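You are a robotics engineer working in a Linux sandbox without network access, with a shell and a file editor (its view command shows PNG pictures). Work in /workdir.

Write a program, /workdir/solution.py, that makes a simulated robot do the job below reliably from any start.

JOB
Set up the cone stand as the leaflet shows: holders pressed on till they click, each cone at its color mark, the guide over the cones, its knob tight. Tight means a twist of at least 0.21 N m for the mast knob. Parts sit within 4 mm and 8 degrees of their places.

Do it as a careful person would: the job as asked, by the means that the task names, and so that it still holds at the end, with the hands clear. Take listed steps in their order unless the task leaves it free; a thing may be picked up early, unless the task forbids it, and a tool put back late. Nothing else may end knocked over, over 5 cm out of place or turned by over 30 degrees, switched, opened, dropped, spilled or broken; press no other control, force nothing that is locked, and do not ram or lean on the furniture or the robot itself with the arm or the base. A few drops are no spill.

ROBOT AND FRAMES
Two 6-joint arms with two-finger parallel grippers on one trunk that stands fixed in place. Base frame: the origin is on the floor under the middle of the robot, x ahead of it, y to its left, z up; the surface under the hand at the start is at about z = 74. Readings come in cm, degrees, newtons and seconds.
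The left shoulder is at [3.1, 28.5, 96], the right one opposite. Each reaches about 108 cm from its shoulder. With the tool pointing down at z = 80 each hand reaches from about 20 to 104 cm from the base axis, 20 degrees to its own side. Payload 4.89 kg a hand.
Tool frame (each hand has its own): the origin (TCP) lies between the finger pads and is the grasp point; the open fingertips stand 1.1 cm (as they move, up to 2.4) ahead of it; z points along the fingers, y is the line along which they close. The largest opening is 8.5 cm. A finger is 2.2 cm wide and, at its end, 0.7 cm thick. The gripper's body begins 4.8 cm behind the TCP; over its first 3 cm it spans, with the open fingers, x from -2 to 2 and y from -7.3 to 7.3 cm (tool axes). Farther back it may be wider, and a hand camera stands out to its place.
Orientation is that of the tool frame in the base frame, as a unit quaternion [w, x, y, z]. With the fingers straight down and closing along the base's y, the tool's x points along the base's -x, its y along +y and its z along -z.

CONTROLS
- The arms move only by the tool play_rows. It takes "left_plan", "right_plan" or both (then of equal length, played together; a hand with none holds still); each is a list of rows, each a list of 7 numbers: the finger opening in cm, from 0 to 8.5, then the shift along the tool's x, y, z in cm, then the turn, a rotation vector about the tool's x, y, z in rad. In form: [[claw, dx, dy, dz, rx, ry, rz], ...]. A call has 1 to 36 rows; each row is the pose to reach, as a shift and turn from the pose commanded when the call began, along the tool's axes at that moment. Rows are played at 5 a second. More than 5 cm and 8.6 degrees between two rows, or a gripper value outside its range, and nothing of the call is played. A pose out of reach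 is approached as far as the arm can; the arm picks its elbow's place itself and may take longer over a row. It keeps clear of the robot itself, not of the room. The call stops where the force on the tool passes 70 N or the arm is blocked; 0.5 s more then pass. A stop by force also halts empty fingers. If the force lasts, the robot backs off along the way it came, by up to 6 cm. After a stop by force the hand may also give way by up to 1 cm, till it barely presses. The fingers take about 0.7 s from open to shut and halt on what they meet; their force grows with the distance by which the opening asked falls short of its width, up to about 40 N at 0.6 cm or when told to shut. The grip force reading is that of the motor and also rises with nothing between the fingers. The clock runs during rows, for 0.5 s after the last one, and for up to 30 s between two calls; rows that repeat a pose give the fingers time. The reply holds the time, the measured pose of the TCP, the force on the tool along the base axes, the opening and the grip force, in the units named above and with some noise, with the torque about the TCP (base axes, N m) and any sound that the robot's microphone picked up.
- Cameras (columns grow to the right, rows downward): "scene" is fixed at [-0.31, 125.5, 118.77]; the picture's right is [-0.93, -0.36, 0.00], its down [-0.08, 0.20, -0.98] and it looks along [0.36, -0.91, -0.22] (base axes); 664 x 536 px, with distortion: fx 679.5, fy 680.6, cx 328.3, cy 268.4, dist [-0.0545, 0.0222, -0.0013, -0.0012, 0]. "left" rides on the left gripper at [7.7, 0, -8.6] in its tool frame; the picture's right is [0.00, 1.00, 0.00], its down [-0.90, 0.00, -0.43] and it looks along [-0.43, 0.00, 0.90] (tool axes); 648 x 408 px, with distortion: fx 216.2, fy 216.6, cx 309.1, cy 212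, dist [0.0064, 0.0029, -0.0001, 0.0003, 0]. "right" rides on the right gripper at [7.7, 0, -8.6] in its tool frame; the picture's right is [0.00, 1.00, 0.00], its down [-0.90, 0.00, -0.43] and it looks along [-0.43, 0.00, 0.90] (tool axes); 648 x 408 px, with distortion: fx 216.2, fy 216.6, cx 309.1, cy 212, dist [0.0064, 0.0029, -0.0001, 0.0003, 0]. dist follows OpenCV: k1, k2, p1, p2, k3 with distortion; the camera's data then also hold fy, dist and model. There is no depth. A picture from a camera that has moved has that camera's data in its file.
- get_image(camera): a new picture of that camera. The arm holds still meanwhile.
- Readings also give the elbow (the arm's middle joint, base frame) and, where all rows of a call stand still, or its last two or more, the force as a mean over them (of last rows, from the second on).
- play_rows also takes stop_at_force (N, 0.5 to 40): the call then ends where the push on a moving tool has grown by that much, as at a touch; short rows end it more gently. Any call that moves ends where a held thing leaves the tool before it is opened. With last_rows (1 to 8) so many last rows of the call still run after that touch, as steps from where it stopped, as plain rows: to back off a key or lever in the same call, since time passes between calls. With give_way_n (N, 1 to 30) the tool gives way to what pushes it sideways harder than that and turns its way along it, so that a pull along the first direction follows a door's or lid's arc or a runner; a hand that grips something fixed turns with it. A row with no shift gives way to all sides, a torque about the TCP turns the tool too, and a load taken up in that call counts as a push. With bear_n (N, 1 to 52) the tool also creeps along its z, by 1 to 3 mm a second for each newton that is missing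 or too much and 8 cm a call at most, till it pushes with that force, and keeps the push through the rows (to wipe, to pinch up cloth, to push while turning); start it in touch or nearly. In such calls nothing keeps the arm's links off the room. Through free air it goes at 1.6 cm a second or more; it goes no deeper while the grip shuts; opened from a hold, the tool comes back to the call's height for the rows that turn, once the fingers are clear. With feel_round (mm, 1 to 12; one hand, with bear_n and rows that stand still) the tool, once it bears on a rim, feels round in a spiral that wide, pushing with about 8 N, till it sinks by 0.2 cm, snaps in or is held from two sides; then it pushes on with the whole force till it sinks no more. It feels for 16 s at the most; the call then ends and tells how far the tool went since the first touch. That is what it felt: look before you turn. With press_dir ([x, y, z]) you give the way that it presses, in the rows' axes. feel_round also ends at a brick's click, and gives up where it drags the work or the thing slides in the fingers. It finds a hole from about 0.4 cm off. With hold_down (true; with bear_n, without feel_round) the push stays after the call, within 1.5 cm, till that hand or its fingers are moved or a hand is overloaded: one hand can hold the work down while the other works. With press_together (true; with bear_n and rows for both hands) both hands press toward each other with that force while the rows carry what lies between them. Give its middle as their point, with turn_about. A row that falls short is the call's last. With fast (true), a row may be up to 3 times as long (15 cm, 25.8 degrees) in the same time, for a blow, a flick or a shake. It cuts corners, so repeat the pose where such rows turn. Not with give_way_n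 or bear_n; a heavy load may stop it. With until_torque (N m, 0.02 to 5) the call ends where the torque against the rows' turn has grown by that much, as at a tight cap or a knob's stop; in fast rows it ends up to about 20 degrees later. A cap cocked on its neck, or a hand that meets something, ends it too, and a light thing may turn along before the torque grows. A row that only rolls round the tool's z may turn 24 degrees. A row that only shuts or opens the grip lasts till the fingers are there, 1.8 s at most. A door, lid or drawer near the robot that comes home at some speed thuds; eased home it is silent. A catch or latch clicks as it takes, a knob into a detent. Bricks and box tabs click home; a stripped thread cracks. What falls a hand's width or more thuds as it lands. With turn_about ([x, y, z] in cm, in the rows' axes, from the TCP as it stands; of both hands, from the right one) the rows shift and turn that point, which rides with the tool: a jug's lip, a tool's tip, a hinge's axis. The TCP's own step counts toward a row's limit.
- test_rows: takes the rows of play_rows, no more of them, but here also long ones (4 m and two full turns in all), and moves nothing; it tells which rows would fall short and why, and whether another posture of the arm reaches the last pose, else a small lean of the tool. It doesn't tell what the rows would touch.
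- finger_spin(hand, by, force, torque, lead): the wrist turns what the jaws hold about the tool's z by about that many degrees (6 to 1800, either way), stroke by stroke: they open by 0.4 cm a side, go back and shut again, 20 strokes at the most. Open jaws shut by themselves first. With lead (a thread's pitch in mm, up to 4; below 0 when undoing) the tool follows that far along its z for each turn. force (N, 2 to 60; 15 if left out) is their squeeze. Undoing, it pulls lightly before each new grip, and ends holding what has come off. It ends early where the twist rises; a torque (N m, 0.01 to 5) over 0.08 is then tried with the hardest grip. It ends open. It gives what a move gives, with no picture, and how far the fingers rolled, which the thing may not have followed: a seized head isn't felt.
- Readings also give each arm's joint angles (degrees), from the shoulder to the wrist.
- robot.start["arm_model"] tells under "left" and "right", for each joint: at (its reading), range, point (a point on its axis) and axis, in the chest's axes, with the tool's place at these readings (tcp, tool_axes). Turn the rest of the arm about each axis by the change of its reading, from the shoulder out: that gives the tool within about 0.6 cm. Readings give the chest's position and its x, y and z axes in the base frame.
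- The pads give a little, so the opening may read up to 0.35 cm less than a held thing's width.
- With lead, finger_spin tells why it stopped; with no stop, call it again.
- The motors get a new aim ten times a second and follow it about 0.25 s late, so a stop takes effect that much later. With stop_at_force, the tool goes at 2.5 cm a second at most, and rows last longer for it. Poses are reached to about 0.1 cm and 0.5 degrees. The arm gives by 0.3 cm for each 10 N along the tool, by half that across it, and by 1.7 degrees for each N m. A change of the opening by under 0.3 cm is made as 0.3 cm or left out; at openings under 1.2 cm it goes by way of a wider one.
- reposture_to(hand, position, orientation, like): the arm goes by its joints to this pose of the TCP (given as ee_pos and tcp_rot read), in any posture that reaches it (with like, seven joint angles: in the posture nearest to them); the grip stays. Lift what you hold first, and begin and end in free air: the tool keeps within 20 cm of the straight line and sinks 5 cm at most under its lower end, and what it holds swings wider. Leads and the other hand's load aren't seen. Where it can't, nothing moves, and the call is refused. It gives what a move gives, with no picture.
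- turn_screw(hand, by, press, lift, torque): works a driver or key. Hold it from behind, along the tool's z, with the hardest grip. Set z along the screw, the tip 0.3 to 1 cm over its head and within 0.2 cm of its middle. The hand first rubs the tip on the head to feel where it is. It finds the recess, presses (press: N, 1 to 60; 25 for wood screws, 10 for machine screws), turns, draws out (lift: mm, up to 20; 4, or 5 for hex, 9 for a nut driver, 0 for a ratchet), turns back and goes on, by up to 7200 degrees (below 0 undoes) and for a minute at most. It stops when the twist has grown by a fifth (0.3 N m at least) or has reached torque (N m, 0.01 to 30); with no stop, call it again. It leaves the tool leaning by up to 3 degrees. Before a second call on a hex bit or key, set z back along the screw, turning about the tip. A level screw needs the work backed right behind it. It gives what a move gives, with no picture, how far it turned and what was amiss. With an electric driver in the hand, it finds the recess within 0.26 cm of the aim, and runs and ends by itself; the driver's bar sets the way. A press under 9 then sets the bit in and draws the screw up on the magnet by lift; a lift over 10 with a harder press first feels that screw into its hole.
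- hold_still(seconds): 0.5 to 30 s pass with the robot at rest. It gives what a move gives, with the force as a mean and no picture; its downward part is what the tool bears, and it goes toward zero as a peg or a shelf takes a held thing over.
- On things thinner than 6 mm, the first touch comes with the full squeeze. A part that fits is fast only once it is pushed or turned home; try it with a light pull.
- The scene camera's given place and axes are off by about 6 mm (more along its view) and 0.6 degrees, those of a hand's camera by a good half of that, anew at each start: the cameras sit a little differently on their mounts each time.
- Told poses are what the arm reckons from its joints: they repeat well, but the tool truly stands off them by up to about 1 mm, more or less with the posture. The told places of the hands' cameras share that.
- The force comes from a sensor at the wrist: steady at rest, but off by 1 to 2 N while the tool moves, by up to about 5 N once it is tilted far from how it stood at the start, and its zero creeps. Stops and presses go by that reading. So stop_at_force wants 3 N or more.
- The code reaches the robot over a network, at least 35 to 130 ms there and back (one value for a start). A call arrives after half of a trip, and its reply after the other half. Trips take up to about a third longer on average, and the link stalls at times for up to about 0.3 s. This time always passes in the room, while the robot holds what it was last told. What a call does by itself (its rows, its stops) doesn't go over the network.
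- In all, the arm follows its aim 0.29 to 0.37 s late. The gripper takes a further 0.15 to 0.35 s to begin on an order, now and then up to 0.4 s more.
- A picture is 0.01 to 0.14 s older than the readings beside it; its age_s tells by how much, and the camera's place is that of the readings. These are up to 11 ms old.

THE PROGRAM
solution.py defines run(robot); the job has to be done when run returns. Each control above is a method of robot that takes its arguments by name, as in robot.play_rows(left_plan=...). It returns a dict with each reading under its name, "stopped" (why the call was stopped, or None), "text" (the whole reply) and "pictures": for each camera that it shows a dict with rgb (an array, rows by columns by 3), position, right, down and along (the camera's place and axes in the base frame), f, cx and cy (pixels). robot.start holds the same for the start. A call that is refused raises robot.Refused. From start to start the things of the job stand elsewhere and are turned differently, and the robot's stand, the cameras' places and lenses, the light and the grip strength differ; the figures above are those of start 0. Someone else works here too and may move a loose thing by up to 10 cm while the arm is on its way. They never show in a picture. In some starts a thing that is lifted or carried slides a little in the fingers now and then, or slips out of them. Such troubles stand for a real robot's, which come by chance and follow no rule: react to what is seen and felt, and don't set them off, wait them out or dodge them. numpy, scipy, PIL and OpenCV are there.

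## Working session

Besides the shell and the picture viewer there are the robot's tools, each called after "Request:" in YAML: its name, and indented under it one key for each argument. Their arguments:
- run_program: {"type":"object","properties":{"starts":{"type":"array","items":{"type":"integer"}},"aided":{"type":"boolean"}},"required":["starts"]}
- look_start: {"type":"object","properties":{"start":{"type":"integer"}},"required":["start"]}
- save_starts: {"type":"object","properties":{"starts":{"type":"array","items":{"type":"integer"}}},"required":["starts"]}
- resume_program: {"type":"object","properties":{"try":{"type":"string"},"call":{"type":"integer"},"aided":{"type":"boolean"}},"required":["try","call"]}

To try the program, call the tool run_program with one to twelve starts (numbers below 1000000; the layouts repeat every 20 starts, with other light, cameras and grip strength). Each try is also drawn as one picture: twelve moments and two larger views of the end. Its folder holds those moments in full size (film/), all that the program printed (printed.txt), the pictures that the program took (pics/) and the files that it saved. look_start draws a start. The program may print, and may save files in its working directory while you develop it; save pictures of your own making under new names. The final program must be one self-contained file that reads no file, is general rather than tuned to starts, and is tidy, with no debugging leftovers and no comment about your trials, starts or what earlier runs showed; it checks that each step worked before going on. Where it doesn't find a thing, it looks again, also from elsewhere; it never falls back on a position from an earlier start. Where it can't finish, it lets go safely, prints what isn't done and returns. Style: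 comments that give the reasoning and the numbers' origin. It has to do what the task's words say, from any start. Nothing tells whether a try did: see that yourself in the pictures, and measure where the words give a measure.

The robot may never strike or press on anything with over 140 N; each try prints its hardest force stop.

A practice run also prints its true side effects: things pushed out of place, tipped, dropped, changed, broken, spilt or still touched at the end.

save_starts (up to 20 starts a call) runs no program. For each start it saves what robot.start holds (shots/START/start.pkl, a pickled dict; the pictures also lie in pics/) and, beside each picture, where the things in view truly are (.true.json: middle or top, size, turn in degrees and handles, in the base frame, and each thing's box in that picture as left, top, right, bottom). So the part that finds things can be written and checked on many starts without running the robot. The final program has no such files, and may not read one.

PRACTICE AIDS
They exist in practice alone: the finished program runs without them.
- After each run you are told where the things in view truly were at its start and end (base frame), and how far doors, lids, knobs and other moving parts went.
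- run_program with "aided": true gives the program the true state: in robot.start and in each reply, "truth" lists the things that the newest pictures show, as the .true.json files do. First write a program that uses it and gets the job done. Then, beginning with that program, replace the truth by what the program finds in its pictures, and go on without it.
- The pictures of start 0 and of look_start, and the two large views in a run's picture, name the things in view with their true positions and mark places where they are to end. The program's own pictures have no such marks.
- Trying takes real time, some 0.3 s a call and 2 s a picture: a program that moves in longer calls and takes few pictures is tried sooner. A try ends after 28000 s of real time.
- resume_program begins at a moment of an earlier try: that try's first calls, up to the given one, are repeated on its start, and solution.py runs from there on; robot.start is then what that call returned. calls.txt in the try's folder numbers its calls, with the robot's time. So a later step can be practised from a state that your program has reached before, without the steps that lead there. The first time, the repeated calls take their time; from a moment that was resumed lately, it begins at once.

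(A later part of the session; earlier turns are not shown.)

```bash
            lost = [part for part in self.all(kind) if part.lost]
            ways = [Pose(R=self.board.R) @ way for way in resting_ways(kind, doubt)] if doubt < doubts else []
            for middle, half, views in regions if lost and ways else ():
                found[kind] += [(*item, views) for item in self.candidates(kind, ways, middle, half, views, 2 * len(lost) + 3)]
            for score, pose, views in sorted(found[kind], key=lambda item: -item[0]):
                if lost and score > (GOOD if doubt < doubts else FAIR) and self.is_free(kind, pose):
                    print("   stock", kind.name, doubt, round(score, 2), pose.p, round(pose.yaw), round(pose.tilt), [round(item[0], 2) for item in found[kind]])  # DEV
                    self.place(lost.pop(), pose, views)
        return not any(part.lost for part in self.parts if part.kind in kinds)

    def place(self, part, pose, views):
        part.put(pose)
        if part.kind is CONE:
            flank = [turn(Z, a) @ (3.05 - 0.095 * z, 0, z) for a in range(0, 360, 20) for z in (4, 6, 8)]
            part.colour = colour_at(pose @ flank, views, self.screens())
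        elif part.kind in (MAST, ROD) and pose.tilt < 10:
            self.blocks[part.kind] = (stand_shape(square(3.6), 0, 2.4), pose)

    def track(self, part, views, half=1.5):
        """Measures a loose part where it was last seen; tells whether it is still there."""
        way = Pose((0, 0, part.pose.p[2] - self.board.p[2]), part.pose.R)
        score, pose = best(self.candidates(part.kind, [way], part.pose.p, (half, half), views, 2, part) + [(0, None)])
        if pose:
            print("   track", part.kind.name, round(score, 2), pose.p, round(pose.yaw, 1), round(pose.tilt, 1), views[-1].no)  # DEV
            part.put(pose)
        return score


EOF
cat > p6_job.py <<'EOF'
# ---------------------------------------------------------------- moving the hands and the parts

class Workplace:
    """Both hands over the board: getting about, looking, picking up and setting down."""

    def __init__(self, robot):
        self.hands = [Hand(robot, "left"), Hand(robot, "right")]
        self.scene = None
        self.marks = None   # the colours of the base's four marks

    def held(self, hand):
        return next((part for part in self.scene.parts if part.carrier is hand), None)

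    def nearest_hand(self, point):
        return min(self.hands, key=lambda hand: flat(point - hand.shoulder))

    # ------------------------------------------------------------ getting about

    def park(self, hand):
        """Beside the board's near corner, out of the other hand's way."""
        goal = Pose((42, 45 * hand.outward, 108), DOWN)
        if np.linalg.norm(hand.pose.p - goal.p) > 2:
            self.travel(hand, goal, alone=False)

    def travel(self, hand, goal, alone=True):
        """Up, over and down, no higher than it takes to clear everything: what slips then hasn't far to fall."""
        for other in self.hands:
            if alone and other is not hand:
                self.park(other)
        part = self.held(hand)
        opening = hand.width if part else max(hand.width, hand.opening)

        def over(pose, z):   # far out, the arm can't lift as high as near its shoulder
            raised = (pose.shifted(Z * rise) for rise in np.arange(z - pose.p[2], 0, -1.0))
            return next((tool for tool in raised if hand.reaches(tool, stretch=0.99)), pose)

        # An empty hand crosses above the tallest loose part, in case one has been moved into its way.
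        lowest = min(hand.pose.p[2], goal.p[2]) if part or flat(goal.p - hand.pose.p) < 3 else self.scene.board.p[2] + 20
        for z, pull in itertools.product(lowest + np.arange(0, 40.0), (0, 8, 16)):
            a, b = over(hand.pose, z), over(goal, z)
            via = between(a, b, 0.5)
            stops = [a, via.shifted((-pull, 0, max(z - via.p[2], 0))), b] if pull else [a, b]
            tools = [a] + [tool for start, end in zip(stops, stops[1:]) for tool in line(start, end, 1.5)]
            ground, things = self.scene.clearance(hand, tools, opening, part, part and part.local)
            if ground > 0.8 and things > 1.0 and hand.reaches(*tools[1:], stretch=0.995):
                for stop in (*stops, goal):
                    if np.linalg.norm(stop.p - hand.pose.p) > 0.3 or stop is b:
                        hand.move(stop, 2.0 if part else 3.5)   # gently with a load
                return
        raise Trouble(f"no free way for the {hand.side} hand")

    def look_from(self, hand, place, yaw=0.0, lean=0.0):
        """A picture with the TCP at that place, or as near to it as the hand gets freely."""
        for back, up in sorted(itertools.product(range(0, 30, 3), range(0, 24, 3)), key=sum):
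            tool = Pose(place + back * unit((hand.shoulder - place) * (1, 1, 0)) + up * Z, tool_axes(yaw, lean))
            if hand.reaches(tool) and min(self.scene.clearance(hand, [tool], 8.5)) > 2:
                self.travel(hand, tool)
                return hand.look()
        raise Trouble(f"no place for the {hand.side} hand to look from")

    # ------------------------------------------------------------ finding the parts

    def survey(self):
        """Finds the board, calibrates both hand cameras on it and finds the parts."""
        for x, z in ((58, 110), (45, 115), (68, 115)):
            for hand in self.hands:
                hand.move(Pose((x, 24 * hand.outward, z), DOWN))
            board = find_board([hand.look() for hand in self.hands])
            if board:
                break
        else:
            raise Trouble("the board wasn't found")
        self.scene, regions = Scene(board), []
        for hand in self.hands:
            self.calibrate_camera(hand)
            regions.append(self.look_over(hand, 0))
        if not self.scene.take_stock(KIT, regions, 3):
            self.restock()

    def calibrate_camera(self, hand):
        """Finds the error of the camera's mount from the base and the guide, seen under rolls and tilts."""
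        scene = self.scene
        parts = base, _ = scene.one(BASE), scene.one(GUIDE)
        before = None if base.lost else base.pose
        for attempt in range(4):
            for part in parts:
                part.lose()
            view = self.look_from(hand, scene.board @ (4, 5 * attempt * hand.outward, 28))
            if not scene.take_stock((BASE, GUIDE), [(scene.board.p, (20, 22), [view])], 2 if attempt else 1):
                continue
            views = [self.look_from(hand, scene.board @ (x, 0, 19), yaw, lean)
                     for yaw, lean, x in ((0, -20, -1), (80, 0, -3), (0, 25, -6), (-80, 0, -3), (0, 0, -1))]
            things = [(part.kind.shape, Belief(part.pose, (1, 1, 0.3, 0.05, 0.05, 2))) for part in parts]
            mount, poses = calibrate(views, things, hand.mount)
            scores = [agreement(part.kind.shape, pose, [view]) for part, pose in zip(parts, poses) for view in views]
            print("  ", hand.side, mount.p, np.degrees(rotvec(mount.R)), [p.p for p in poses], np.round(scores, 2))  # DEV
            if min(scores) > FAIR:   # else one of the two was moved between the pictures
                break
        else:
            raise Trouble("the base and the guide weren't both found")
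        hand.mount = mount
        # The arms disagree by about 1 mm; the second one takes the first one's frame.
        if before and np.linalg.norm(poses[0].p - before.p) < 0.4:
            hand.bias = poses[0].p - before.p
            hand.pose = hand.pose.shifted(-hand.bias)
        for part, pose in zip(parts, poses):
            part.put(pose.shifted(-hand.bias))
        scene.board.p[2] = base.pose.p[2]
        scene.blocks[GUIDE] = (stand_shape(rectangle(-8, 2, -12, 12), -GUIDE_REST, -0.1), parts[1].pose)
        patch = np.array([(MARK_X + x, y, PLATE_TOP) for x in (-0.3, 0, 0.3) for y in (-1.5, -1.2, -0.9, 0.9, 1.2, 1.5)])
        self.marks = [colour_at(poses[0] @ (patch + y * Y), views, ()) for y in PIN_Y]

    def look_over(self, hand, shift):
        """Three pictures of the hand's half of the board, as a region to search in."""
        board = self.scene.board
        views = [self.look_from(hand, board @ (x + shift, y * hand.outward, z))
                 for x, y, z in ((-3, 17, 25), (3, 29, 33), (-3, 40, 25))]
        return board @ (0, 24 * hand.outward, 0), (22 + abs(shift), 26 + abs(shift)), views

    def look_round(self, place):
        """Three pictures of what lies round a place, as a region to search in."""
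        above = np.append(place[:2], self.scene.board.p[2] + 22)
        hand = self.nearest_hand(place)
        return place, (16, 16), [self.look_from(hand, above + shift) for shift in ((-3, 10, 0), (6, 0, 5), (-3, -10, 0))]

    def restock(self, place=None):
        """After a change: checks the loose parts round that place and looks for the lost ones, further and further."""
        scene = self.scene
        for shift in (0, 8, -8) if place is None else (None, 0, 8, -8):
            regions = [self.look_round(place)] if shift is None else [self.look_over(hand, shift) for hand in self.hands]
            for part in scene.known():
                middle, half, views = min(regions, key=lambda region: flat(region[0] - part.middle))
                if not part.carrier and (np.abs(part.middle - middle)[:2] < half).all() and scene.track(part, views) < FAIR:
                    part.lose()
            if scene.take_stock(KIT, regions):
                return
        raise Trouble("not found: " + ", ".join(part.kind.name for part in scene.parts if part.lost))

    # ------------------------------------------------------------ choosing a grip

    def best_turn(self, hand, part, pose, tool_in_part, opening, rise=4.0, give=0.0):
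        """(cost, tool in the part's frame): the part's like turn that suits the hand best at that pose.

        The hand may stay up to give higher than the grip asks, to keep its fingertips off the ground.
        """
        options = [(np.inf, None)]
        for like in part.kind.turns:
            tool = pose @ like @ tool_in_part
            if tool.up[2] > -0.3 or abs(tool.R[2, 1]) > 0.6 or not hand.reaches(tool):
                continue
            lift = np.clip(0.12 - self.scene.clearance(hand, [tool], part.kind.width)[0], 0, give) if give else 0
            tool = tool.shifted(Z * lift)
            tools = [tool, tool.shifted(Z * rise / 2), tool.shifted(Z * rise), tool.shifted(-4 * tool.up)]
            if part.kind is KNOB and rise != 4:   # on the stud, it has to be turned as well
                tools += [pose @ Pose(R=turn(Z, a)) @ pose.inv() @ tool for a in (-45, 45)]
            if hand.reaches(*tools):
                ground, things = self.scene.clearance(hand, tools, opening, part)
                if ground > 0.05 and things > 0.1:
                    stretch = max(hand.wrist(tool)[1] for tool in tools)
                    cost = abs(heading(tool)) / 200 + max(0.8 - things, 0) + 3 * max(stretch - 0.8, 0) + lift
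                    options.append((cost, pose.inv() @ tool))
        return min(options, key=lambda item: item[0])

    def grips(self, part, pose):
        """Yields (least cost of those to come, cost, hand, tool in the part's frame, width) for a part at that pose."""
        kind = part.kind
        for lean in sorted(range(-150, 151, 10) if kind.foot else range(-100, 101, 10), key=abs):
            axes, a = tool_axes(180 * 0, lean), np.radians(lean)
            # The pads meet the part's axis 1.1 behind their tips, whose lowest corner stays at kind.tips.
            height, width = kind.tips + 1.1 * (abs(np.cos(a)) + abs(np.sin(a))), kind.width
            if abs(lean) > 100:
                height, width = 0.4, kind.foot
            tool = Pose(Z * height - (fingertip(width) - 1.1) * axes[:, 2], axes)
            for hand, flip in itertools.product(self.hands, (0, 180) if kind.period == 360 else (0,)):
                cost, grip = self.best_turn(hand, part, pose, Pose(R=turn(Z, flip)) @ tool, width + 2.0, give=0.9)
                if grip:
                    yield abs(lean) / 25, abs(lean) / 25 + cost + 0.25 * (hand is not self.nearest_hand(pose.p)), hand, grip, width

    def plan(self, part, grips, goal, rise=4.0):
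        """(cost, hand, tool in the part's frame, width): the best of the grips that is free at the goal too."""
        choice = (np.inf, None, None, None)
        for least, cost, hand, grip, width in grips:
            if least > choice[0]:
                break
            if cost < choice[0]:
                cost += self.best_turn(hand, part, goal, grip, width + 1.3, rise)[0]
                choice = min(choice, (cost, hand, grip, width), key=lambda item: item[0])
        return choice

    def better_rest(self, part, seat, cost):
        """(plan, pose) to lay a fallen part down so that it can be taken to its seat at less than that cost, or None."""
        scene, kind = self.scene, part.kind
        grips = list(self.grips(part, part.pose))
        spots = scene.board @ [(x, y, 0) for x in range(-8, 9, 4) for y in range(-33, 34, 3)]
        room = np.minimum(scene.gap(spots + 0.5 * Z, part), 12)
        spots = spots[np.argsort(flat(spots - part.middle) / 10 - room + 0.1 * np.maximum(spots[:, 0] - 58, 0))]
        spots = [spot for k, spot in enumerate(spots) if k == 0 or flat(spots[:k] - spot).min() > 3.5][:2] + list(spots[1:12:5])
        upright = [kind.resting(0, a) for a in ((0, 80, -80) if kind is GUIDE else (0,))] * (kind not in (MAST, ROD))
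        lying = [kind.resting(kind.lying, a) for a in (0, 60, -60, 180, 120, -120)] * (kind is not GUIDE)
        for way, spot in itertools.product(upright + lying, spots):
            pose = way.shifted(spot)
            if scene.gap(pose @ kind.shape.hull, part).min() > 1:
                plan = self.plan(part, grips, pose.shifted(0.25 * Z))
                if plan[1] and self.plan(part, self.grips(part, pose), seat, kind.clear + 2)[0] < cost - 0.3:
                    return plan, pose
        return None

    # ------------------------------------------------------------ picking up and setting down

    def confirm(self, part):
        """Looks whether a loose part is still in its place, as someone may have moved it; returns the pictures."""
        hand = self.nearest_hand(part.middle)
        above = np.append(part.middle[:2], max(2 * part.middle[2] - self.scene.board.p[2] + 11, self.scene.board.p[2] + 20))
        views = [self.look_from(hand, above + side * hand.outward * Y) for side in ((7,) if part.pose.tilt < 5 else (-7, 7))]
        if self.scene.track(part, views) < FAIR:
            part.lose()
            raise Trouble("it isn't where it was")
        return views

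    def pick(self, part, views, hand, tool, width):
        """Grips a loose part with the tool at that pose in its frame, looking again on the way."""
        scene, kind = self.scene, part.kind
        planned = part.pose @ tool
        print("   pick", kind.name, hand.side, "heading", round(heading(planned)), "lean", round(angle(tool.up, -Z)), "tool tilt", round(angle(planned.up, -Z)))  # DEV
        hand.opening = width + 2.0
        self.travel(hand, planned.shifted(-max(kind.top - kind.tips + 1.5, 4) * planned.up))
        for final in (False, True):
            views = [hand.look()] + ([] if final else views)
            if not scene.track(part, views):
                part.lose()
                raise Trouble("it was gone when the hand got there")
            grasp = part.pose @ tool
            if flat(grasp.p - planned.p) > 1.2 or angle(grasp.up, planned.up) > 8:
                raise Trouble("it lies otherwise than it seemed from afar")
            if not final:
                hand.move(grasp.shifted(grasp.up * ((hand.pose.p - grasp.p) @ grasp.up)))
                hand.feel(grasp.p - hand.pose.p, 8)
                if np.linalg.norm(grasp.p - hand.pose.p) > 0.5:
                    raise Trouble("the fingers met something on their way round it")
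        if flat(grasp.p - hand.pose.p) > 0.12:
            hand.move(Pose((*grasp.p[:2], hand.pose.p[2]), grasp.R))
        hand.jaws(0)
        if abs(hand.width - width) > 0.45:
            raise Trouble(f"the fingers shut to {hand.width} cm, not to {width}")
        hand.gripped, part.home = hand.width, part.pose
        hand.look()  # DEV
        # The pads centre the part and turn it square to themselves.
        pad, square_on = tool @ (0, 0, fingertip(width) - 1.1), hand.pose.inv() @ part.pose
        R = swing(square_on.R @ tool.R[:, 1], Y) @ square_on.R
        part.put(hand.pose @ Pose((square_on @ pad) * (1, 0, 1) - R @ pad, R), hand)

    def check_grip(self, hand, part, view):
        """Measures the held part anew. It can slide along the pads and swing between them.

        One picture tells distance poorly, so a slide is believed only where it agrees clearly better.
        """
        if not hand.holds():
            raise Trouble("it has left the fingers")
        shape, pad, fits = part.kind.aloft or part.kind.shape, part.local.inv() @ (0, 0, fingertip(hand.width) - 1.1), []
        for handicap, sigma, reaches in ((0, (0.02, 0.02, 0.02, 0.4, 0.1, 1), (3, 2, 1.5)),
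                                         (0.1, (0.2, 0.02, 0.5, 0.4, 4, 1), (16, 12, 10, 8, 6, 4, 3, 2, 1.5, 1.5))):
            pose = fit(shape, Belief(part.pose, sigma, hand.pose.R, pad), [view], reaches=reaches)
            fits.append((agreement(shape, pose, [view]) - handicap, pose))
            seen = hand.pose.inv() @ pose  # DEV
            print("   grip", part.kind.name, handicap, round(fits[-1][0] + handicap, 2), "pad", seen @ pad - part.local @ pad, "foot", seen.p - part.local.p, "rot", np.degrees(rotvec(seen.R @ part.local.R.T)), "w", hand.width, view.no)  # DEV
        part.put(best(fits)[1], hand)

    def let_go(self, hand, part):
        hand.jaws(hand.width + 1.3)
        hand.move(hand.pose.shifted(-max(part.kind.top - part.kind.tips + 2, 4) * hand.pose.up), 2)

    def set_down(self, hand, part, pose):
        """Lowers the held part to that pose by feel, and lets it go."""
        _, grip = self.best_turn(hand, part, pose.shifted(0.25 * Z), part.local.inv(), hand.width + 1.3)
        self.travel(hand, (pose @ (grip or part.local.inv())).shifted(3.5 * Z))
        self.check_grip(hand, part, hand.look())
        hand.feel(-Z * ((part.pose @ part.kind.shape.hull)[:, 2].min() - (pose @ part.kind.shape.hull)[:, 2].min() + 0.4), 4)
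        part.put(part.pose)
        self.let_go(hand, part)

    def fetch(self, part, seat):
        """Grips a loose part so that it can be taken to its seat; returns the hand.

        A fallen part is first stood up, or laid down another way round, where that gives a better grip.
        """
        for _ in range(4):
            views = self.confirm(part)
            cost, *plan = self.plan(part, self.grips(part, part.pose), seat, part.kind.clear + 2)
            detour = (part.pose.tilt > 40 or cost == np.inf) and self.better_rest(part, seat, cost)
            print("   plan", round(cost, 2), detour and (detour[1].p, round(detour[1].tilt)))  # DEV
            if not detour:
                break
            (_, hand, *grip), pose = detour
            self.pick(part, views, hand, *grip)
            self.set_down(hand, part, pose)
        if cost == np.inf or detour:
            raise Trouble("there is no free grip on it")
        self.pick(part, views, *plan)
        return plan[0]

    def free_hands(self):
        """After trouble: puts back what is still held, and draws the fingers out of what is not."""
        for hand in self.hands:
            part = self.held(hand)
            if part and hand.holds():
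                try:
                    hand.move(hand.pose.shifted(4 * Z), 2)
                    self.set_down(hand, part, part.home)
                except Trouble:
                    if self.held(hand) and hand.holds():
                        hand.feel(-40 * Z, 3)   # no way back: down onto whatever is below
            if self.held(hand):
                part.lose()
                hand.wait(2)   # what fell may still be rolling
            hand.jaws(max(hand.opening, min(hand.width + 1.3, 8.5)))
            if self.scene.clearance(hand, [hand.pose], hand.opening)[1] < 1.5:
                hand.move(hand.pose.shifted(-5 * hand.pose.up), 2)


# ---------------------------------------------------------------- putting the stand together

# Offsets to try in turn when a part misses its mouth: the fits forgive about 1 mm.
PECKS = [np.zeros(3)] + [turn(Z, a) @ X * r for r, n in ((0.13, 6), (0.26, 12)) for a in np.arange(n) * 360 / n]


class Job(Workplace):
    def seat_pose(self, part, target, seat):
        """Where the part is to go: in line with the mouth of its target, which may lean in its play."""
        mouth = target.pose @ (seat + Z * part.kind.mouth)
        up = unit(mouth - self.scene.one(BASE).pose @ (SOCKET_X, 0, PLATE_TOP)) if part.kind is KNOB else Z
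        return Pose(mouth - up * part.kind.mouth, swing(Z, up) @ turn(Z, target.pose.yaw))

    def measure(self, part, views):
        """Measures a part of the stand anew, after all that it rests on; returns the agreement, 0 if it is hidden."""
        scene, shape = self.scene, part.kind.shape
        if part.carrier:
            self.measure(part.carrier, views)
            play = 0.05 if part.kind is HOLDER else 1.5
            belief = Belief(part.carrier.pose @ part.seat, (0.1, 0.1, 0.03, play, play, 3))
        else:
            belief = Belief(part.pose, (0.5, 0.5, 0.02, 0.05, 0.05, 2))
        screens = [(other.kind.shape, other.pose) for other in scene.known() if other is not part]
        if sum(len(view.edges(shape, part.pose, screens)[0]) for view in views) < 25:
            return 0
        starts = [part.pose]
        if part.kind is GUIDE:   # its long bar swings further in its play than a fit reaches
            ways = [Pose(R=belief.pose.R @ turn(Z, a)) for a in range(-10, 11, 2)]
            starts.append(next(search(shape, ways, belief.pose.p, (1, 1), views, screens)))
        poses = [fit(shape, belief, views, screens, (9, 6, 4, 3, 2, 1.5, 1.5), start) for start in starts]
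        score, pose = best((agreement(shape, pose, views, screens), pose) for pose in poses)
        print("   measure", part.kind.name, round(score, 2), "moved", pose.p - part.pose.p, "top", pose @ (0, 0, part.kind.top), "yaw", round(pose.yaw, 1), "tilt", round(pose.tilt, 1), views[-1].no)  # DEV
        if score < FAINT or pose.tilt > 6:
            return 0
        if part.kind is not HOLDER:   # the base tells a holder's place better than the holder does
            part.put(pose, part.carrier)
        return score

    def in_place(self, hand, part):
        """Whether the part is seen on its seat: from where the hand is, else from the sides."""
        if self.measure(part, [hand.look()]) > GOOD:
            return True
        above = part.pose @ (0, 0, part.kind.top + 9)
        for shifts in (((0, 6, 0), (0, -6, 0)), ((5, 0, 4), (-5, 0, 4))):
            if self.measure(part, [self.look_from(hand, above + shift) for shift in shifts]) > FAIR:
                return True
        return False

    def join(self, hand, part, target, seat):
        """Brings the held part into the mouth of its target; returns the force that the wrist read in free air."""
        kind = part.kind
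        _, grip = self.best_turn(hand, part, self.seat_pose(part, target, seat), part.local.inv(), kind.width + 1.3, kind.clear + 2)
        if grip is None:
            raise Trouble("its place is out of reach")
        like = grip @ part.local

        def over(height, side=(0, 0, 0)):
            pose = self.seat_pose(part, target, seat)
            return (pose @ like @ part.local.inv()).shifted(pose.up * height + side)

        for tries, offset in enumerate(PECKS):
            if tries % 4 == 0:
                # What is held hides the wobbly top of the mast, so that is seen from both sides first.
                views = []
                for side in (-4, 4, 0) if target.kind in (MAST, ROD, GUIDE) else (0,):
                    self.travel(hand, over(kind.clear + 1.5, side * over(0).R[:, 1]))
                    views.append(hand.look())
                self.check_grip(hand, part, views[-1])
                if not self.measure(target.carrier if kind is CONE else target, views):
                    raise Trouble(f"the {target.kind.name} isn't where it was")
            hand.move(over(kind.clear + 0.3, offset), 2)
            free = hand.force
            hand.feel(over(kind.mouth - 1, offset).p - hand.pose.p, 15 if kind is HOLDER else 5)
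            sunk = over(kind.mouth).p[2] - hand.pose.p[2]
            print("   peck", tries, "sunk", round(sunk, 2), "off", (hand.pose.p - over(kind.mouth - sunk).p)[:2], hand.force, hand.stopped and "stop")  # DEV
            if not hand.holds():
                raise Trouble("it has left the fingers")
            if sunk > 0.3:
                return free
            hand.move(hand.pose.shifted(Z * (kind.clear + 0.3 - kind.mouth + sunk)), 1)
        raise Trouble("it doesn't go in")

    def press_home(self, hand, part, seat, free):
        """Pushes the part down to its seat (a pose); a holder has to click as well."""
        kind = part.kind
        hand.clicked = False
        hand.feel(-Z * (part.pose.p[2] - seat.p[2] - 0.3), kind.push)
        for force in (kind.push, kind.push, 1.2 * kind.push + 2, 1.4 * kind.push + 4):
            hand.press(-Z, force, 1.4 + max(part.pose.p[2] - seat.p[2], 0))
            left = part.pose.p[2] - seat.p[2]
            print("   press", force, "left", part.pose.p - seat.p, hand.force, hand.clicked)  # DEV
            if left < -1.5:
                raise Trouble("it went past its seat")
            if left < 0.25 and hand.force[2] - free[2] > force / 2 and (hand.clicked or kind is not HOLDER):
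                return
        # Pulling a holder off its pin again would lift the base.
        raise (Impasse if kind is HOLDER else Trouble)("it doesn't go home")

    def tighten(self, hand, knob, guide):
        """Screws the knob down in strokes about its own axis, in small steps once the twist rises."""
        seat = self.seat_pose(knob, guide, HUB_TOP * Z)
        axis = Pose(knob.pose.p, seat.R)
        grip, proud = axis.inv() @ hand.pose, knob.pose.p[2] - seat.p[2]

        def tool(a):   # it sinks by 0.2 a turn, twice the pitch, so that it keeps a light push on the thread
            return axis @ Pose(Z * a * 0.2 / 360, turn(Z, a)) @ grip

        def swung():
            return (axis.inv() @ hand.pose @ grip.inv()).yaw

        def swing_to(goal, step=8.0, **options):
            arc = np.linspace(swung(), goal, int(np.ceil(abs(goal - swung()) / step)) + 1)[1:]
            hand.play([tool(a) for a in (*arc, goal)], **options)

        def twist():
            return (hand.torque + np.cross(hand.pose.p - axis.p, hand.force) / 100) @ axis.up

        def free(half):
            tools = [tool(a) for a in np.linspace(-half, half, 9)]
            return hand.reaches(*tools) and self.scene.clearance(hand, tools, KNOB.width + 1, knob)[0] > 1

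        half = next((half for half in (80, 60) if free(half)), 45)
        zero, wary, firm = twist(), 0, 0
        # The thread runs with 0.03 N m for six turns; then the twist grows by 0.012 N m a degree.
        # The aim is 0.33; a weak grip may slip on the flutes before, so 20 degrees at over 0.26 do as well.
        for _ in range(10 * 180 // half + 60):
            if swung() < 4 - half:
                hand.jaws(KNOB.width + 1)
                axis, proud = axis.shifted(-axis.up * proud), 0   # from now on the fingers stay just over the hub
                swing_to(half, 20, fast=True)
                zero = twist()
                hand.jaws(0)
            if wary:
                swing_to(swung() - 4)
            else:
                swing_to(-half, until_torque=0.1)
            wary = 8 if hand.stopped or twist() - zero > 0.1 else max(wary - 1, 0)
            firm += twist() - zero > 0.26
            print("   turn", round(swung()), round(twist() - zero, 3), hand.width, hand.force, wary, bool(hand.stopped))  # DEV
            if twist() - zero > 0.33 or firm == 5:
                break
        else:
            raise Impasse("it doesn't get tight")
        # The twist has dragged the guide to the end of its play; the knob, being tight, takes it back.
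        swing_to(swung() + 6, 2)
        for _ in range(5):
            seen = self.measure(guide, [hand.look()])
            askew = wrap(guide.pose.yaw - self.scene.one(BASE).pose.yaw) if seen else -3 * (twist() - zero > -0.02)
            print("   askew", askew, twist() - zero)  # DEV
            if abs(askew) < 1.5 or twist() - zero < -0.1:
                break
            swing_to(swung() - np.clip(askew, -5, 5), 2)

    def mount(self, part, target, seat):
        """Takes a loose part to its seat, a point in the target's frame, and looks whether it stays there."""
        print("MOUNT", part.kind.name, part.pose.p)  # DEV
        hand = self.fetch(part, self.seat_pose(part, target, seat))
        free = self.join(hand, part, target, seat)
        try:
            if part.kind is KNOB:
                self.tighten(hand, part, target)
            else:
                self.press_home(hand, part, self.seat_pose(part, target, seat), free)
        except Impasse:
            part.put(part.pose)
            raise
        hand.relax(free)
        part.seat = Pose(seat, turn(Z, 90 * round((part.pose.yaw - target.pose.yaw) / 90)))
        part.put(target.pose @ part.seat, target)
        self.let_go(hand, part)
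        if not self.in_place(hand, part):
            part.lose()
            raise Trouble("it isn't seen in its place")

    def step(self, kind, target, seat, choose=None):
        """Mounts one part of that kind, trying anew after trouble."""
        for _ in range(6):
            part = (choose or self.nearest_loose)(kind)
            try:
                self.mount(part, target, np.array(seat, float))
                return part
            except Trouble as trouble:
                print(f"Trouble with the {kind.name}: {trouble}.")
                self.free_hands()
                self.restock(part.middle)
        raise Impasse(f"the {kind.name} couldn't be fitted")

    def nearest_loose(self, kind):
        return min(self.scene.loose(kind), key=lambda part: flat(part.middle - self.scene.one(BASE).middle))

    def next_cone(self, kind):
        """The loose cone for the first empty mark, by the pairing of all that are left whose colours agree best."""
        cones = self.scene.loose(kind)

        def misfit(order):
            d = np.array([cone.colour - colour for cone, colour in zip(order, self.marks[-len(cones):])])
            light = d.mean(1)   # orange and brown differ mostly in lightness, which the lamps shift for all alike
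            return np.sum((d - light[:, None]) ** 2) + 0.3 * np.sum((light - light.mean()) ** 2)
        print("   colours", np.round(sorted(misfit(o) for o in itertools.permutations(cones))[:2], 3))  # DEV
        return min(itertools.permutations(cones), key=misfit)[0]

    def assemble(self):
        """The leaflet's steps, in its order."""
        self.survey()
        base = self.scene.one(BASE)
        holders = [self.step(HOLDER, base, (0, y, PLATE_TOP)) for y in PIN_Y]
        for holder in holders:
            self.step(CONE, holder, (0, 0, FLANGE_TOP), self.next_cone)
        mast = self.step(MAST, base, (SOCKET_X, 0, PLATE_TOP))
        rod = self.step(ROD, mast, (0, 0, MAST_TOP - MAST_BORE))
        guide = self.step(GUIDE, rod, (0, 0, COLLAR_TOP))
        self.step(KNOB, guide, (0, 0, HUB_TOP))
        for hand in self.hands:
            self.park(hand)


def run(robot):
    job = Job(robot)
    try:
        job.assemble()
        print("DONE")
    except (Trouble, Impasse) as trouble:
        print("GAVE UP", trouble)
        job.free_hands()

EOF
python3 - <<'EOF'
s=open('p4_hand.py').read()
s=s.replace('''def tool_axes(''','''class Impasse(Exception):
    """Trouble that another try wouldn't mend."""


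def tool_axes(''')
a=s.index("def line(a, b"); b=s.index("def hand_balls")
s=s[:a]+'''def roll_and_rest(a, b):
    """The turn from tool pose a to b: about the vertical (by way of heading 0, not through the wrist's stop), and the rest."""
    roll = heading(b) - heading(a)
    return roll, rotvec(a.R.T @ turn(Z, -roll) @ b.R)


def between(a, b, t):
    roll, rest = roll_and_rest(a, b)
    return Pose(a.p + t * (b.p - a.p), turn(Z, t * roll) @ a.R @ Rotation.from_rotvec(t * rest).as_matrix())


def line(a, b, step):
    """Tool poses from a (left out) to b, within the 8.6 degrees that a row may turn."""
    roll, rest = roll_and_rest(a, b)
    n = int(np.ceil(max(np.linalg.norm(b.p - a.p) / step, (abs(roll) + np.degrees(np.linalg.norm(rest))) / 8, 1)))
    return [between(a, b, k / n) for k in range(1, n + 1)]


'''+s[b:]
s=s.replace('''        self.clicked = False ''','''        self.gripped = 0.0           # the width at the last grip
        self.clicked = False ''')
s=s.replace('''    def wait(self''','''    def holds(self):
        return self.opening == 0 and abs(self.width - self.gripped) < 0.7

    def wait(self''')
open('p4_hand.py','w').write(s)
s=open('p6_job.py').read()
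s=s.replace("tool_axes(180 * 0, lean)","tool_axes(0, lean)")
open('p6_job.py','w').write(s)
EOF
cat > x_log.py <<'EOF'
# ---- DEV
import pickle, sys, time, traceback
np.set_printoptions(precision=3, suppress=True, linewidth=170)
LOG, JOB, LINES = [], [], []
_print = print
def print(*a, **k):
    t = ' '.join(str(x) for x in a); LINES.append(t); open('dev.txt', 'a').write(t + '\n')
def _pp(p): return None if p is None else (p.p, p.R)
_look = Hand.look
def _logged(self):
    v = _look(self)
    f = sys._getframe(1); tag = f.f_code.co_name + '<' + f.f_back.f_code.co_name
    LOG.append(dict(tag=tag, side=self.side, tool=_pp(self.pose), width=self.width, bias=self.bias, eye=_pp(self.eye), mount=_pp(self.mount),
                    parts=[(p.kind.name, p.pose.p, p.pose.R, p.carrier is self) for p in (JOB[0].scene.known() if JOB and JOB[0].scene else [])]))
    v.no = len(LOG) - 1
    return v
Hand.look = _logged
_init = Workplace.__init__
def _init2(self, robot):
    _init(self, robot); JOB.append(self)
Workplace.__init__ = _init2
class Counted:
    def __init__(s, r, n=0): s.r, s.n, s.start = r, n, r.start; s.Refused = r.Refused
    def __getattr__(s, k):
        f = getattr(s.r, k)
        def g(**kw):
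            s.n += 1
            r = f(**kw)
            if 'heard' in r['text']: print('   HEARD', s.n, r['text'][r['text'].index('heard'):][:90].split('\n')[0])
            return r
        return g
def snapshot(job, tag):
    sc = job.scene
    own = lambda c: None if c is None else ('hand', job.hands.index(c)) if isinstance(c, Hand) else ('part', sc.parts.index(c))
    st = dict(hands=[{k: _pp(v) if isinstance(v, Pose) else v for k, v in h.__dict__.items() if k != 'robot'} for h in job.hands],
              board=_pp(sc.board), marks=job.marks, blocks={k.name: (s.solids, s.hull, _pp(p)) for k, (s, p) in sc.blocks.items()},
              parts=[dict(kind=p.kind.name, carrier=own(p.carrier), local=_pp(p.local), colour=p.colour, lost=p.lost, seat=_pp(p.seat), home=_pp(p.home)) for p in sc.parts])
    n = job.hands[0].robot.n
    print('SNAP', tag, 'call', n, 'cpu', round(time.process_time()))
    pickle.dump(st, open(f'snap_{n}.pkl', 'wb'))
def restore(robot, path):
    st = pickle.load(open(path, 'rb')); job = Job.__new__(Job); job.hands = []; JOB.append(job)
    for d in st['hands']:
        h = Hand.__new__(Hand); h.robot = robot; h.clicked = False; h.gripped = d['width']; h.__dict__.update(d)
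        for k in ('mount', 'eye', 'pose'): setattr(h, k, Pose(*d[k]))
        job.hands.append(h)
    sc = job.scene = Scene(Pose(*st['board'])); job.marks = st['marks']; sc.parts = []
    kinds = {k.name: k for k in KIT}
    for d in st['parts']:
        p = Part(kinds[d['kind']]); p.local = Pose(*d['local']); p.colour = d['colour']; p.lost = d.get('lost', False)
        for k in ('seat', 'home'): setattr(p, k, d.get(k) and Pose(*d[k]))
        sc.parts.append(p)
    for d, p in zip(st['parts'], sc.parts):
        if d['carrier']: p.carrier = (job.hands if d['carrier'][0] == 'hand' else sc.parts)[d['carrier'][1]]
    if isinstance(st['blocks'], dict):
        for k, (solids, hull, p) in st['blocks'].items():
            s = Shape(); s.solids, s.hull = solids, hull; sc.blocks[kinds[k]] = (s, Pose(*p))
    else:
        for k, b in zip((MAST, ROD), st['blocks']): sc.blocks[k] = (stand_shape(square(3.6), 0, 2.4), Pose(*b))
    return job
for _cls, _name in ((Job, 'mount'), (Workplace, 'free_hands')):
    def _wrap(f, name):
        def g(self, *a, **k):
            if self.scene: snapshot(self, name + ' ' + ' '.join(x.kind.name for x in a[:1]))
            return f(self, *a, **k)
        return g
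    setattr(_cls, _name, _wrap(getattr(_cls, _name), _name))
def SUMMARY():
    key = [l[:130] for l in LINES if not l.startswith(('  ', 'SNAP', 'MOUNT'))]
    return 'pecks ' + ''.join(l.split()[1] + ' ' for l in LINES if l.startswith('   peck')) + '\n' + '\n'.join(key[-10:])
def devrun(f):
    try: f()
    finally:
        _print(SUMMARY()); pickle.dump(LOG, open('log.pkl', 'wb'))
_run = run
def run(robot): devrun(lambda: _run(Counted(robot)))
def rest_of(job):
    """continue an assembly from a restored state"""
    sc = job.scene; base = sc.one(BASE)
    on = lambda kind, t, y=None: next((p for p in sc.all(kind) if p.carrier is t and (y is None or abs(p.seat.p[1] - y) < 1)), None)
    holders = [on(HOLDER, base, y) or job.step(HOLDER, base, (0, y, PLATE_TOP)) for y in PIN_Y]
    for h in holders: on(CONE, h) or job.step(CONE, h, (0, 0, FLANGE_TOP), job.next_cone)
    mast = on(MAST, base) or job.step(MAST, base, (SOCKET_X, 0, PLATE_TOP))
    rod = on(ROD, mast) or job.step(ROD, mast, (0, 0, MAST_TOP - MAST_BORE))
    guide = on(GUIDE, rod) or job.step(GUIDE, rod, (0, 0, COLLAR_TOP))
    job.step(KNOB, guide, (0, 0, HUB_TOP))
    for hand in job.hands: job.park(hand)
    print('DONE')
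EOF
cat > k5.py <<'EOF'

def run(robot):
    def f():
        job = restore(Counted(robot, 237), '/workdir/runs/021_start7/snap_237.pkl')
        job.hands[0].gripped = 4.25
        part = job.held(job.hands[0]); job.free_hands(); job.restock(part.middle); rest_of(job)
    devrun(f)
EOF
./build.sh x_log.py k5.py
```

```text
(no output)
```

Request:
resume_program:
  try: "021_start7"
  call: 237
  aided: true

```text
start 7: the program crashed; ended at 410 s after 12 calls; force stops 0; side effects: none; picture: runs/022_start7/film.png
truly, at the start (base frame, cm): cone stand base middle [78.5, 11.3, 78.7], turned -90.0 degrees; thread cone middle [75.9, 43.7, 80.6], turned -14.0 degrees; thread cone middle [67.5, 35.4, 80.6], turned -101.0 degrees; thread cone middle [78.0, 34.0, 80.6], turned -36.0 degrees; thread cone middle [67.5, 50.1, 80.6], turned 101.0 degrees; lower mast middle [82.4, -10.7, 81.9], turned -90.0 degrees; mast rod middle [82.3, -18.7, 82.7], turned -90.0 degrees; thread guide middle [63.0, 11.4, 77.0], turned -90.0 degrees; cone holder middle [68.6, -13.4, 77.1], turned 72.0 degrees; cone holder middle [66.5, -31.8, 76.9], turned -18.0 degrees; cone holder middle [76.7, -9.5, 77.1], turned -121.0 degrees; cone holder middle [76.6, -26.5, 77.1], turned 11.0 degrees; mast knob middle [57.0, -6.1, 75.8], turned 71.0 degrees; cone stand board middle [72.0, 11.3, 75.6], turned -90.0 degrees
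truly, at the end (base frame, cm): cone stand base middle [78.6, 11.3, 78.7], turned -90.0 degrees; thread cone middle [76.9, 22.5, 82.7], turned -14.0 degrees; thread cone middle [76.9, 15.1, 82.7], turned -116.0 degrees; thread cone middle [76.8, 7.6, 82.7], turned -6.0 degrees; thread cone middle [63.4, 42.4, 77.1], turned 156.0 degrees; lower mast middle [82.4, -10.7, 81.9], turned -90.0 degrees; mast rod middle [82.4, -18.7, 82.7], turned -90.0 degrees; thread guide middle [63.0, 11.4, 77.0], turned -90.0 degrees; cone holder middle [76.8, 15.0, 78.7], turned 72.0 degrees; cone holder middle [76.7, 0.1, 78.7], turned -21.0 degrees; cone holder middle [76.8, 22.5, 78.7], turned -119.0 degrees; cone holder middle [76.7, 7.5, 78.7], turned 6.0 degrees; mast knob middle [57.0, -6.1, 75.8], turned 71.0 degrees; cone stand board middle [72.0, 11.3, 75.6], turned -90.0 degrees
pecks 

Traceback (most recent call last):
  File "solution.py", line 1555, in run
    devrun(f)
    ~~~~~~^^^
  File "solution.py", line 1532, in devrun
    try: f()
         ~^^
  File "solution.py", line 1554, in f
    part = job.held(job.hands[0]); job.free_hands(); job.restock(part.middle); rest_of(job)
                                                     ~~~~~~~~~~~^^^^^^^^^^^^^
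  File "solution.py", line 1051, in restock
    if scene.take_stock(KIT, regions):
       ~~~~~~~~~~~~~~~~^^^^^^^^^^^^^^
  File "solution.py", line 892, in take_stock
    found[kind] += [(*item, views) for item in self.candidates(kind, ways, middle, half, views, 2 * len(lost) + 3)]
                                               ~~~~~~~~~~~~~~~^^^^^^^^^^^^^^^^^^^^^^^^^^^^^^^^^^^^^^^^^^^^^^^^^^^^
  File "solution.py", line 879, in candidates
    found = [self.refine(kind, guess, views, screens) for guess in itertools.islice(guesses, count)]
             ~~~~~~~~~~~^^^^^^^^^^^^^^^^^^^^^^^^^^^^^
  File "solution.py", line 869, in refine
    guesses = [level] * (pose.tilt < 40)
              ~~~~~~~~^~~~~~~~~~~~~~~~~~
TypeError: can't multiply sequence by non-int of type 'numpy.bool'
```

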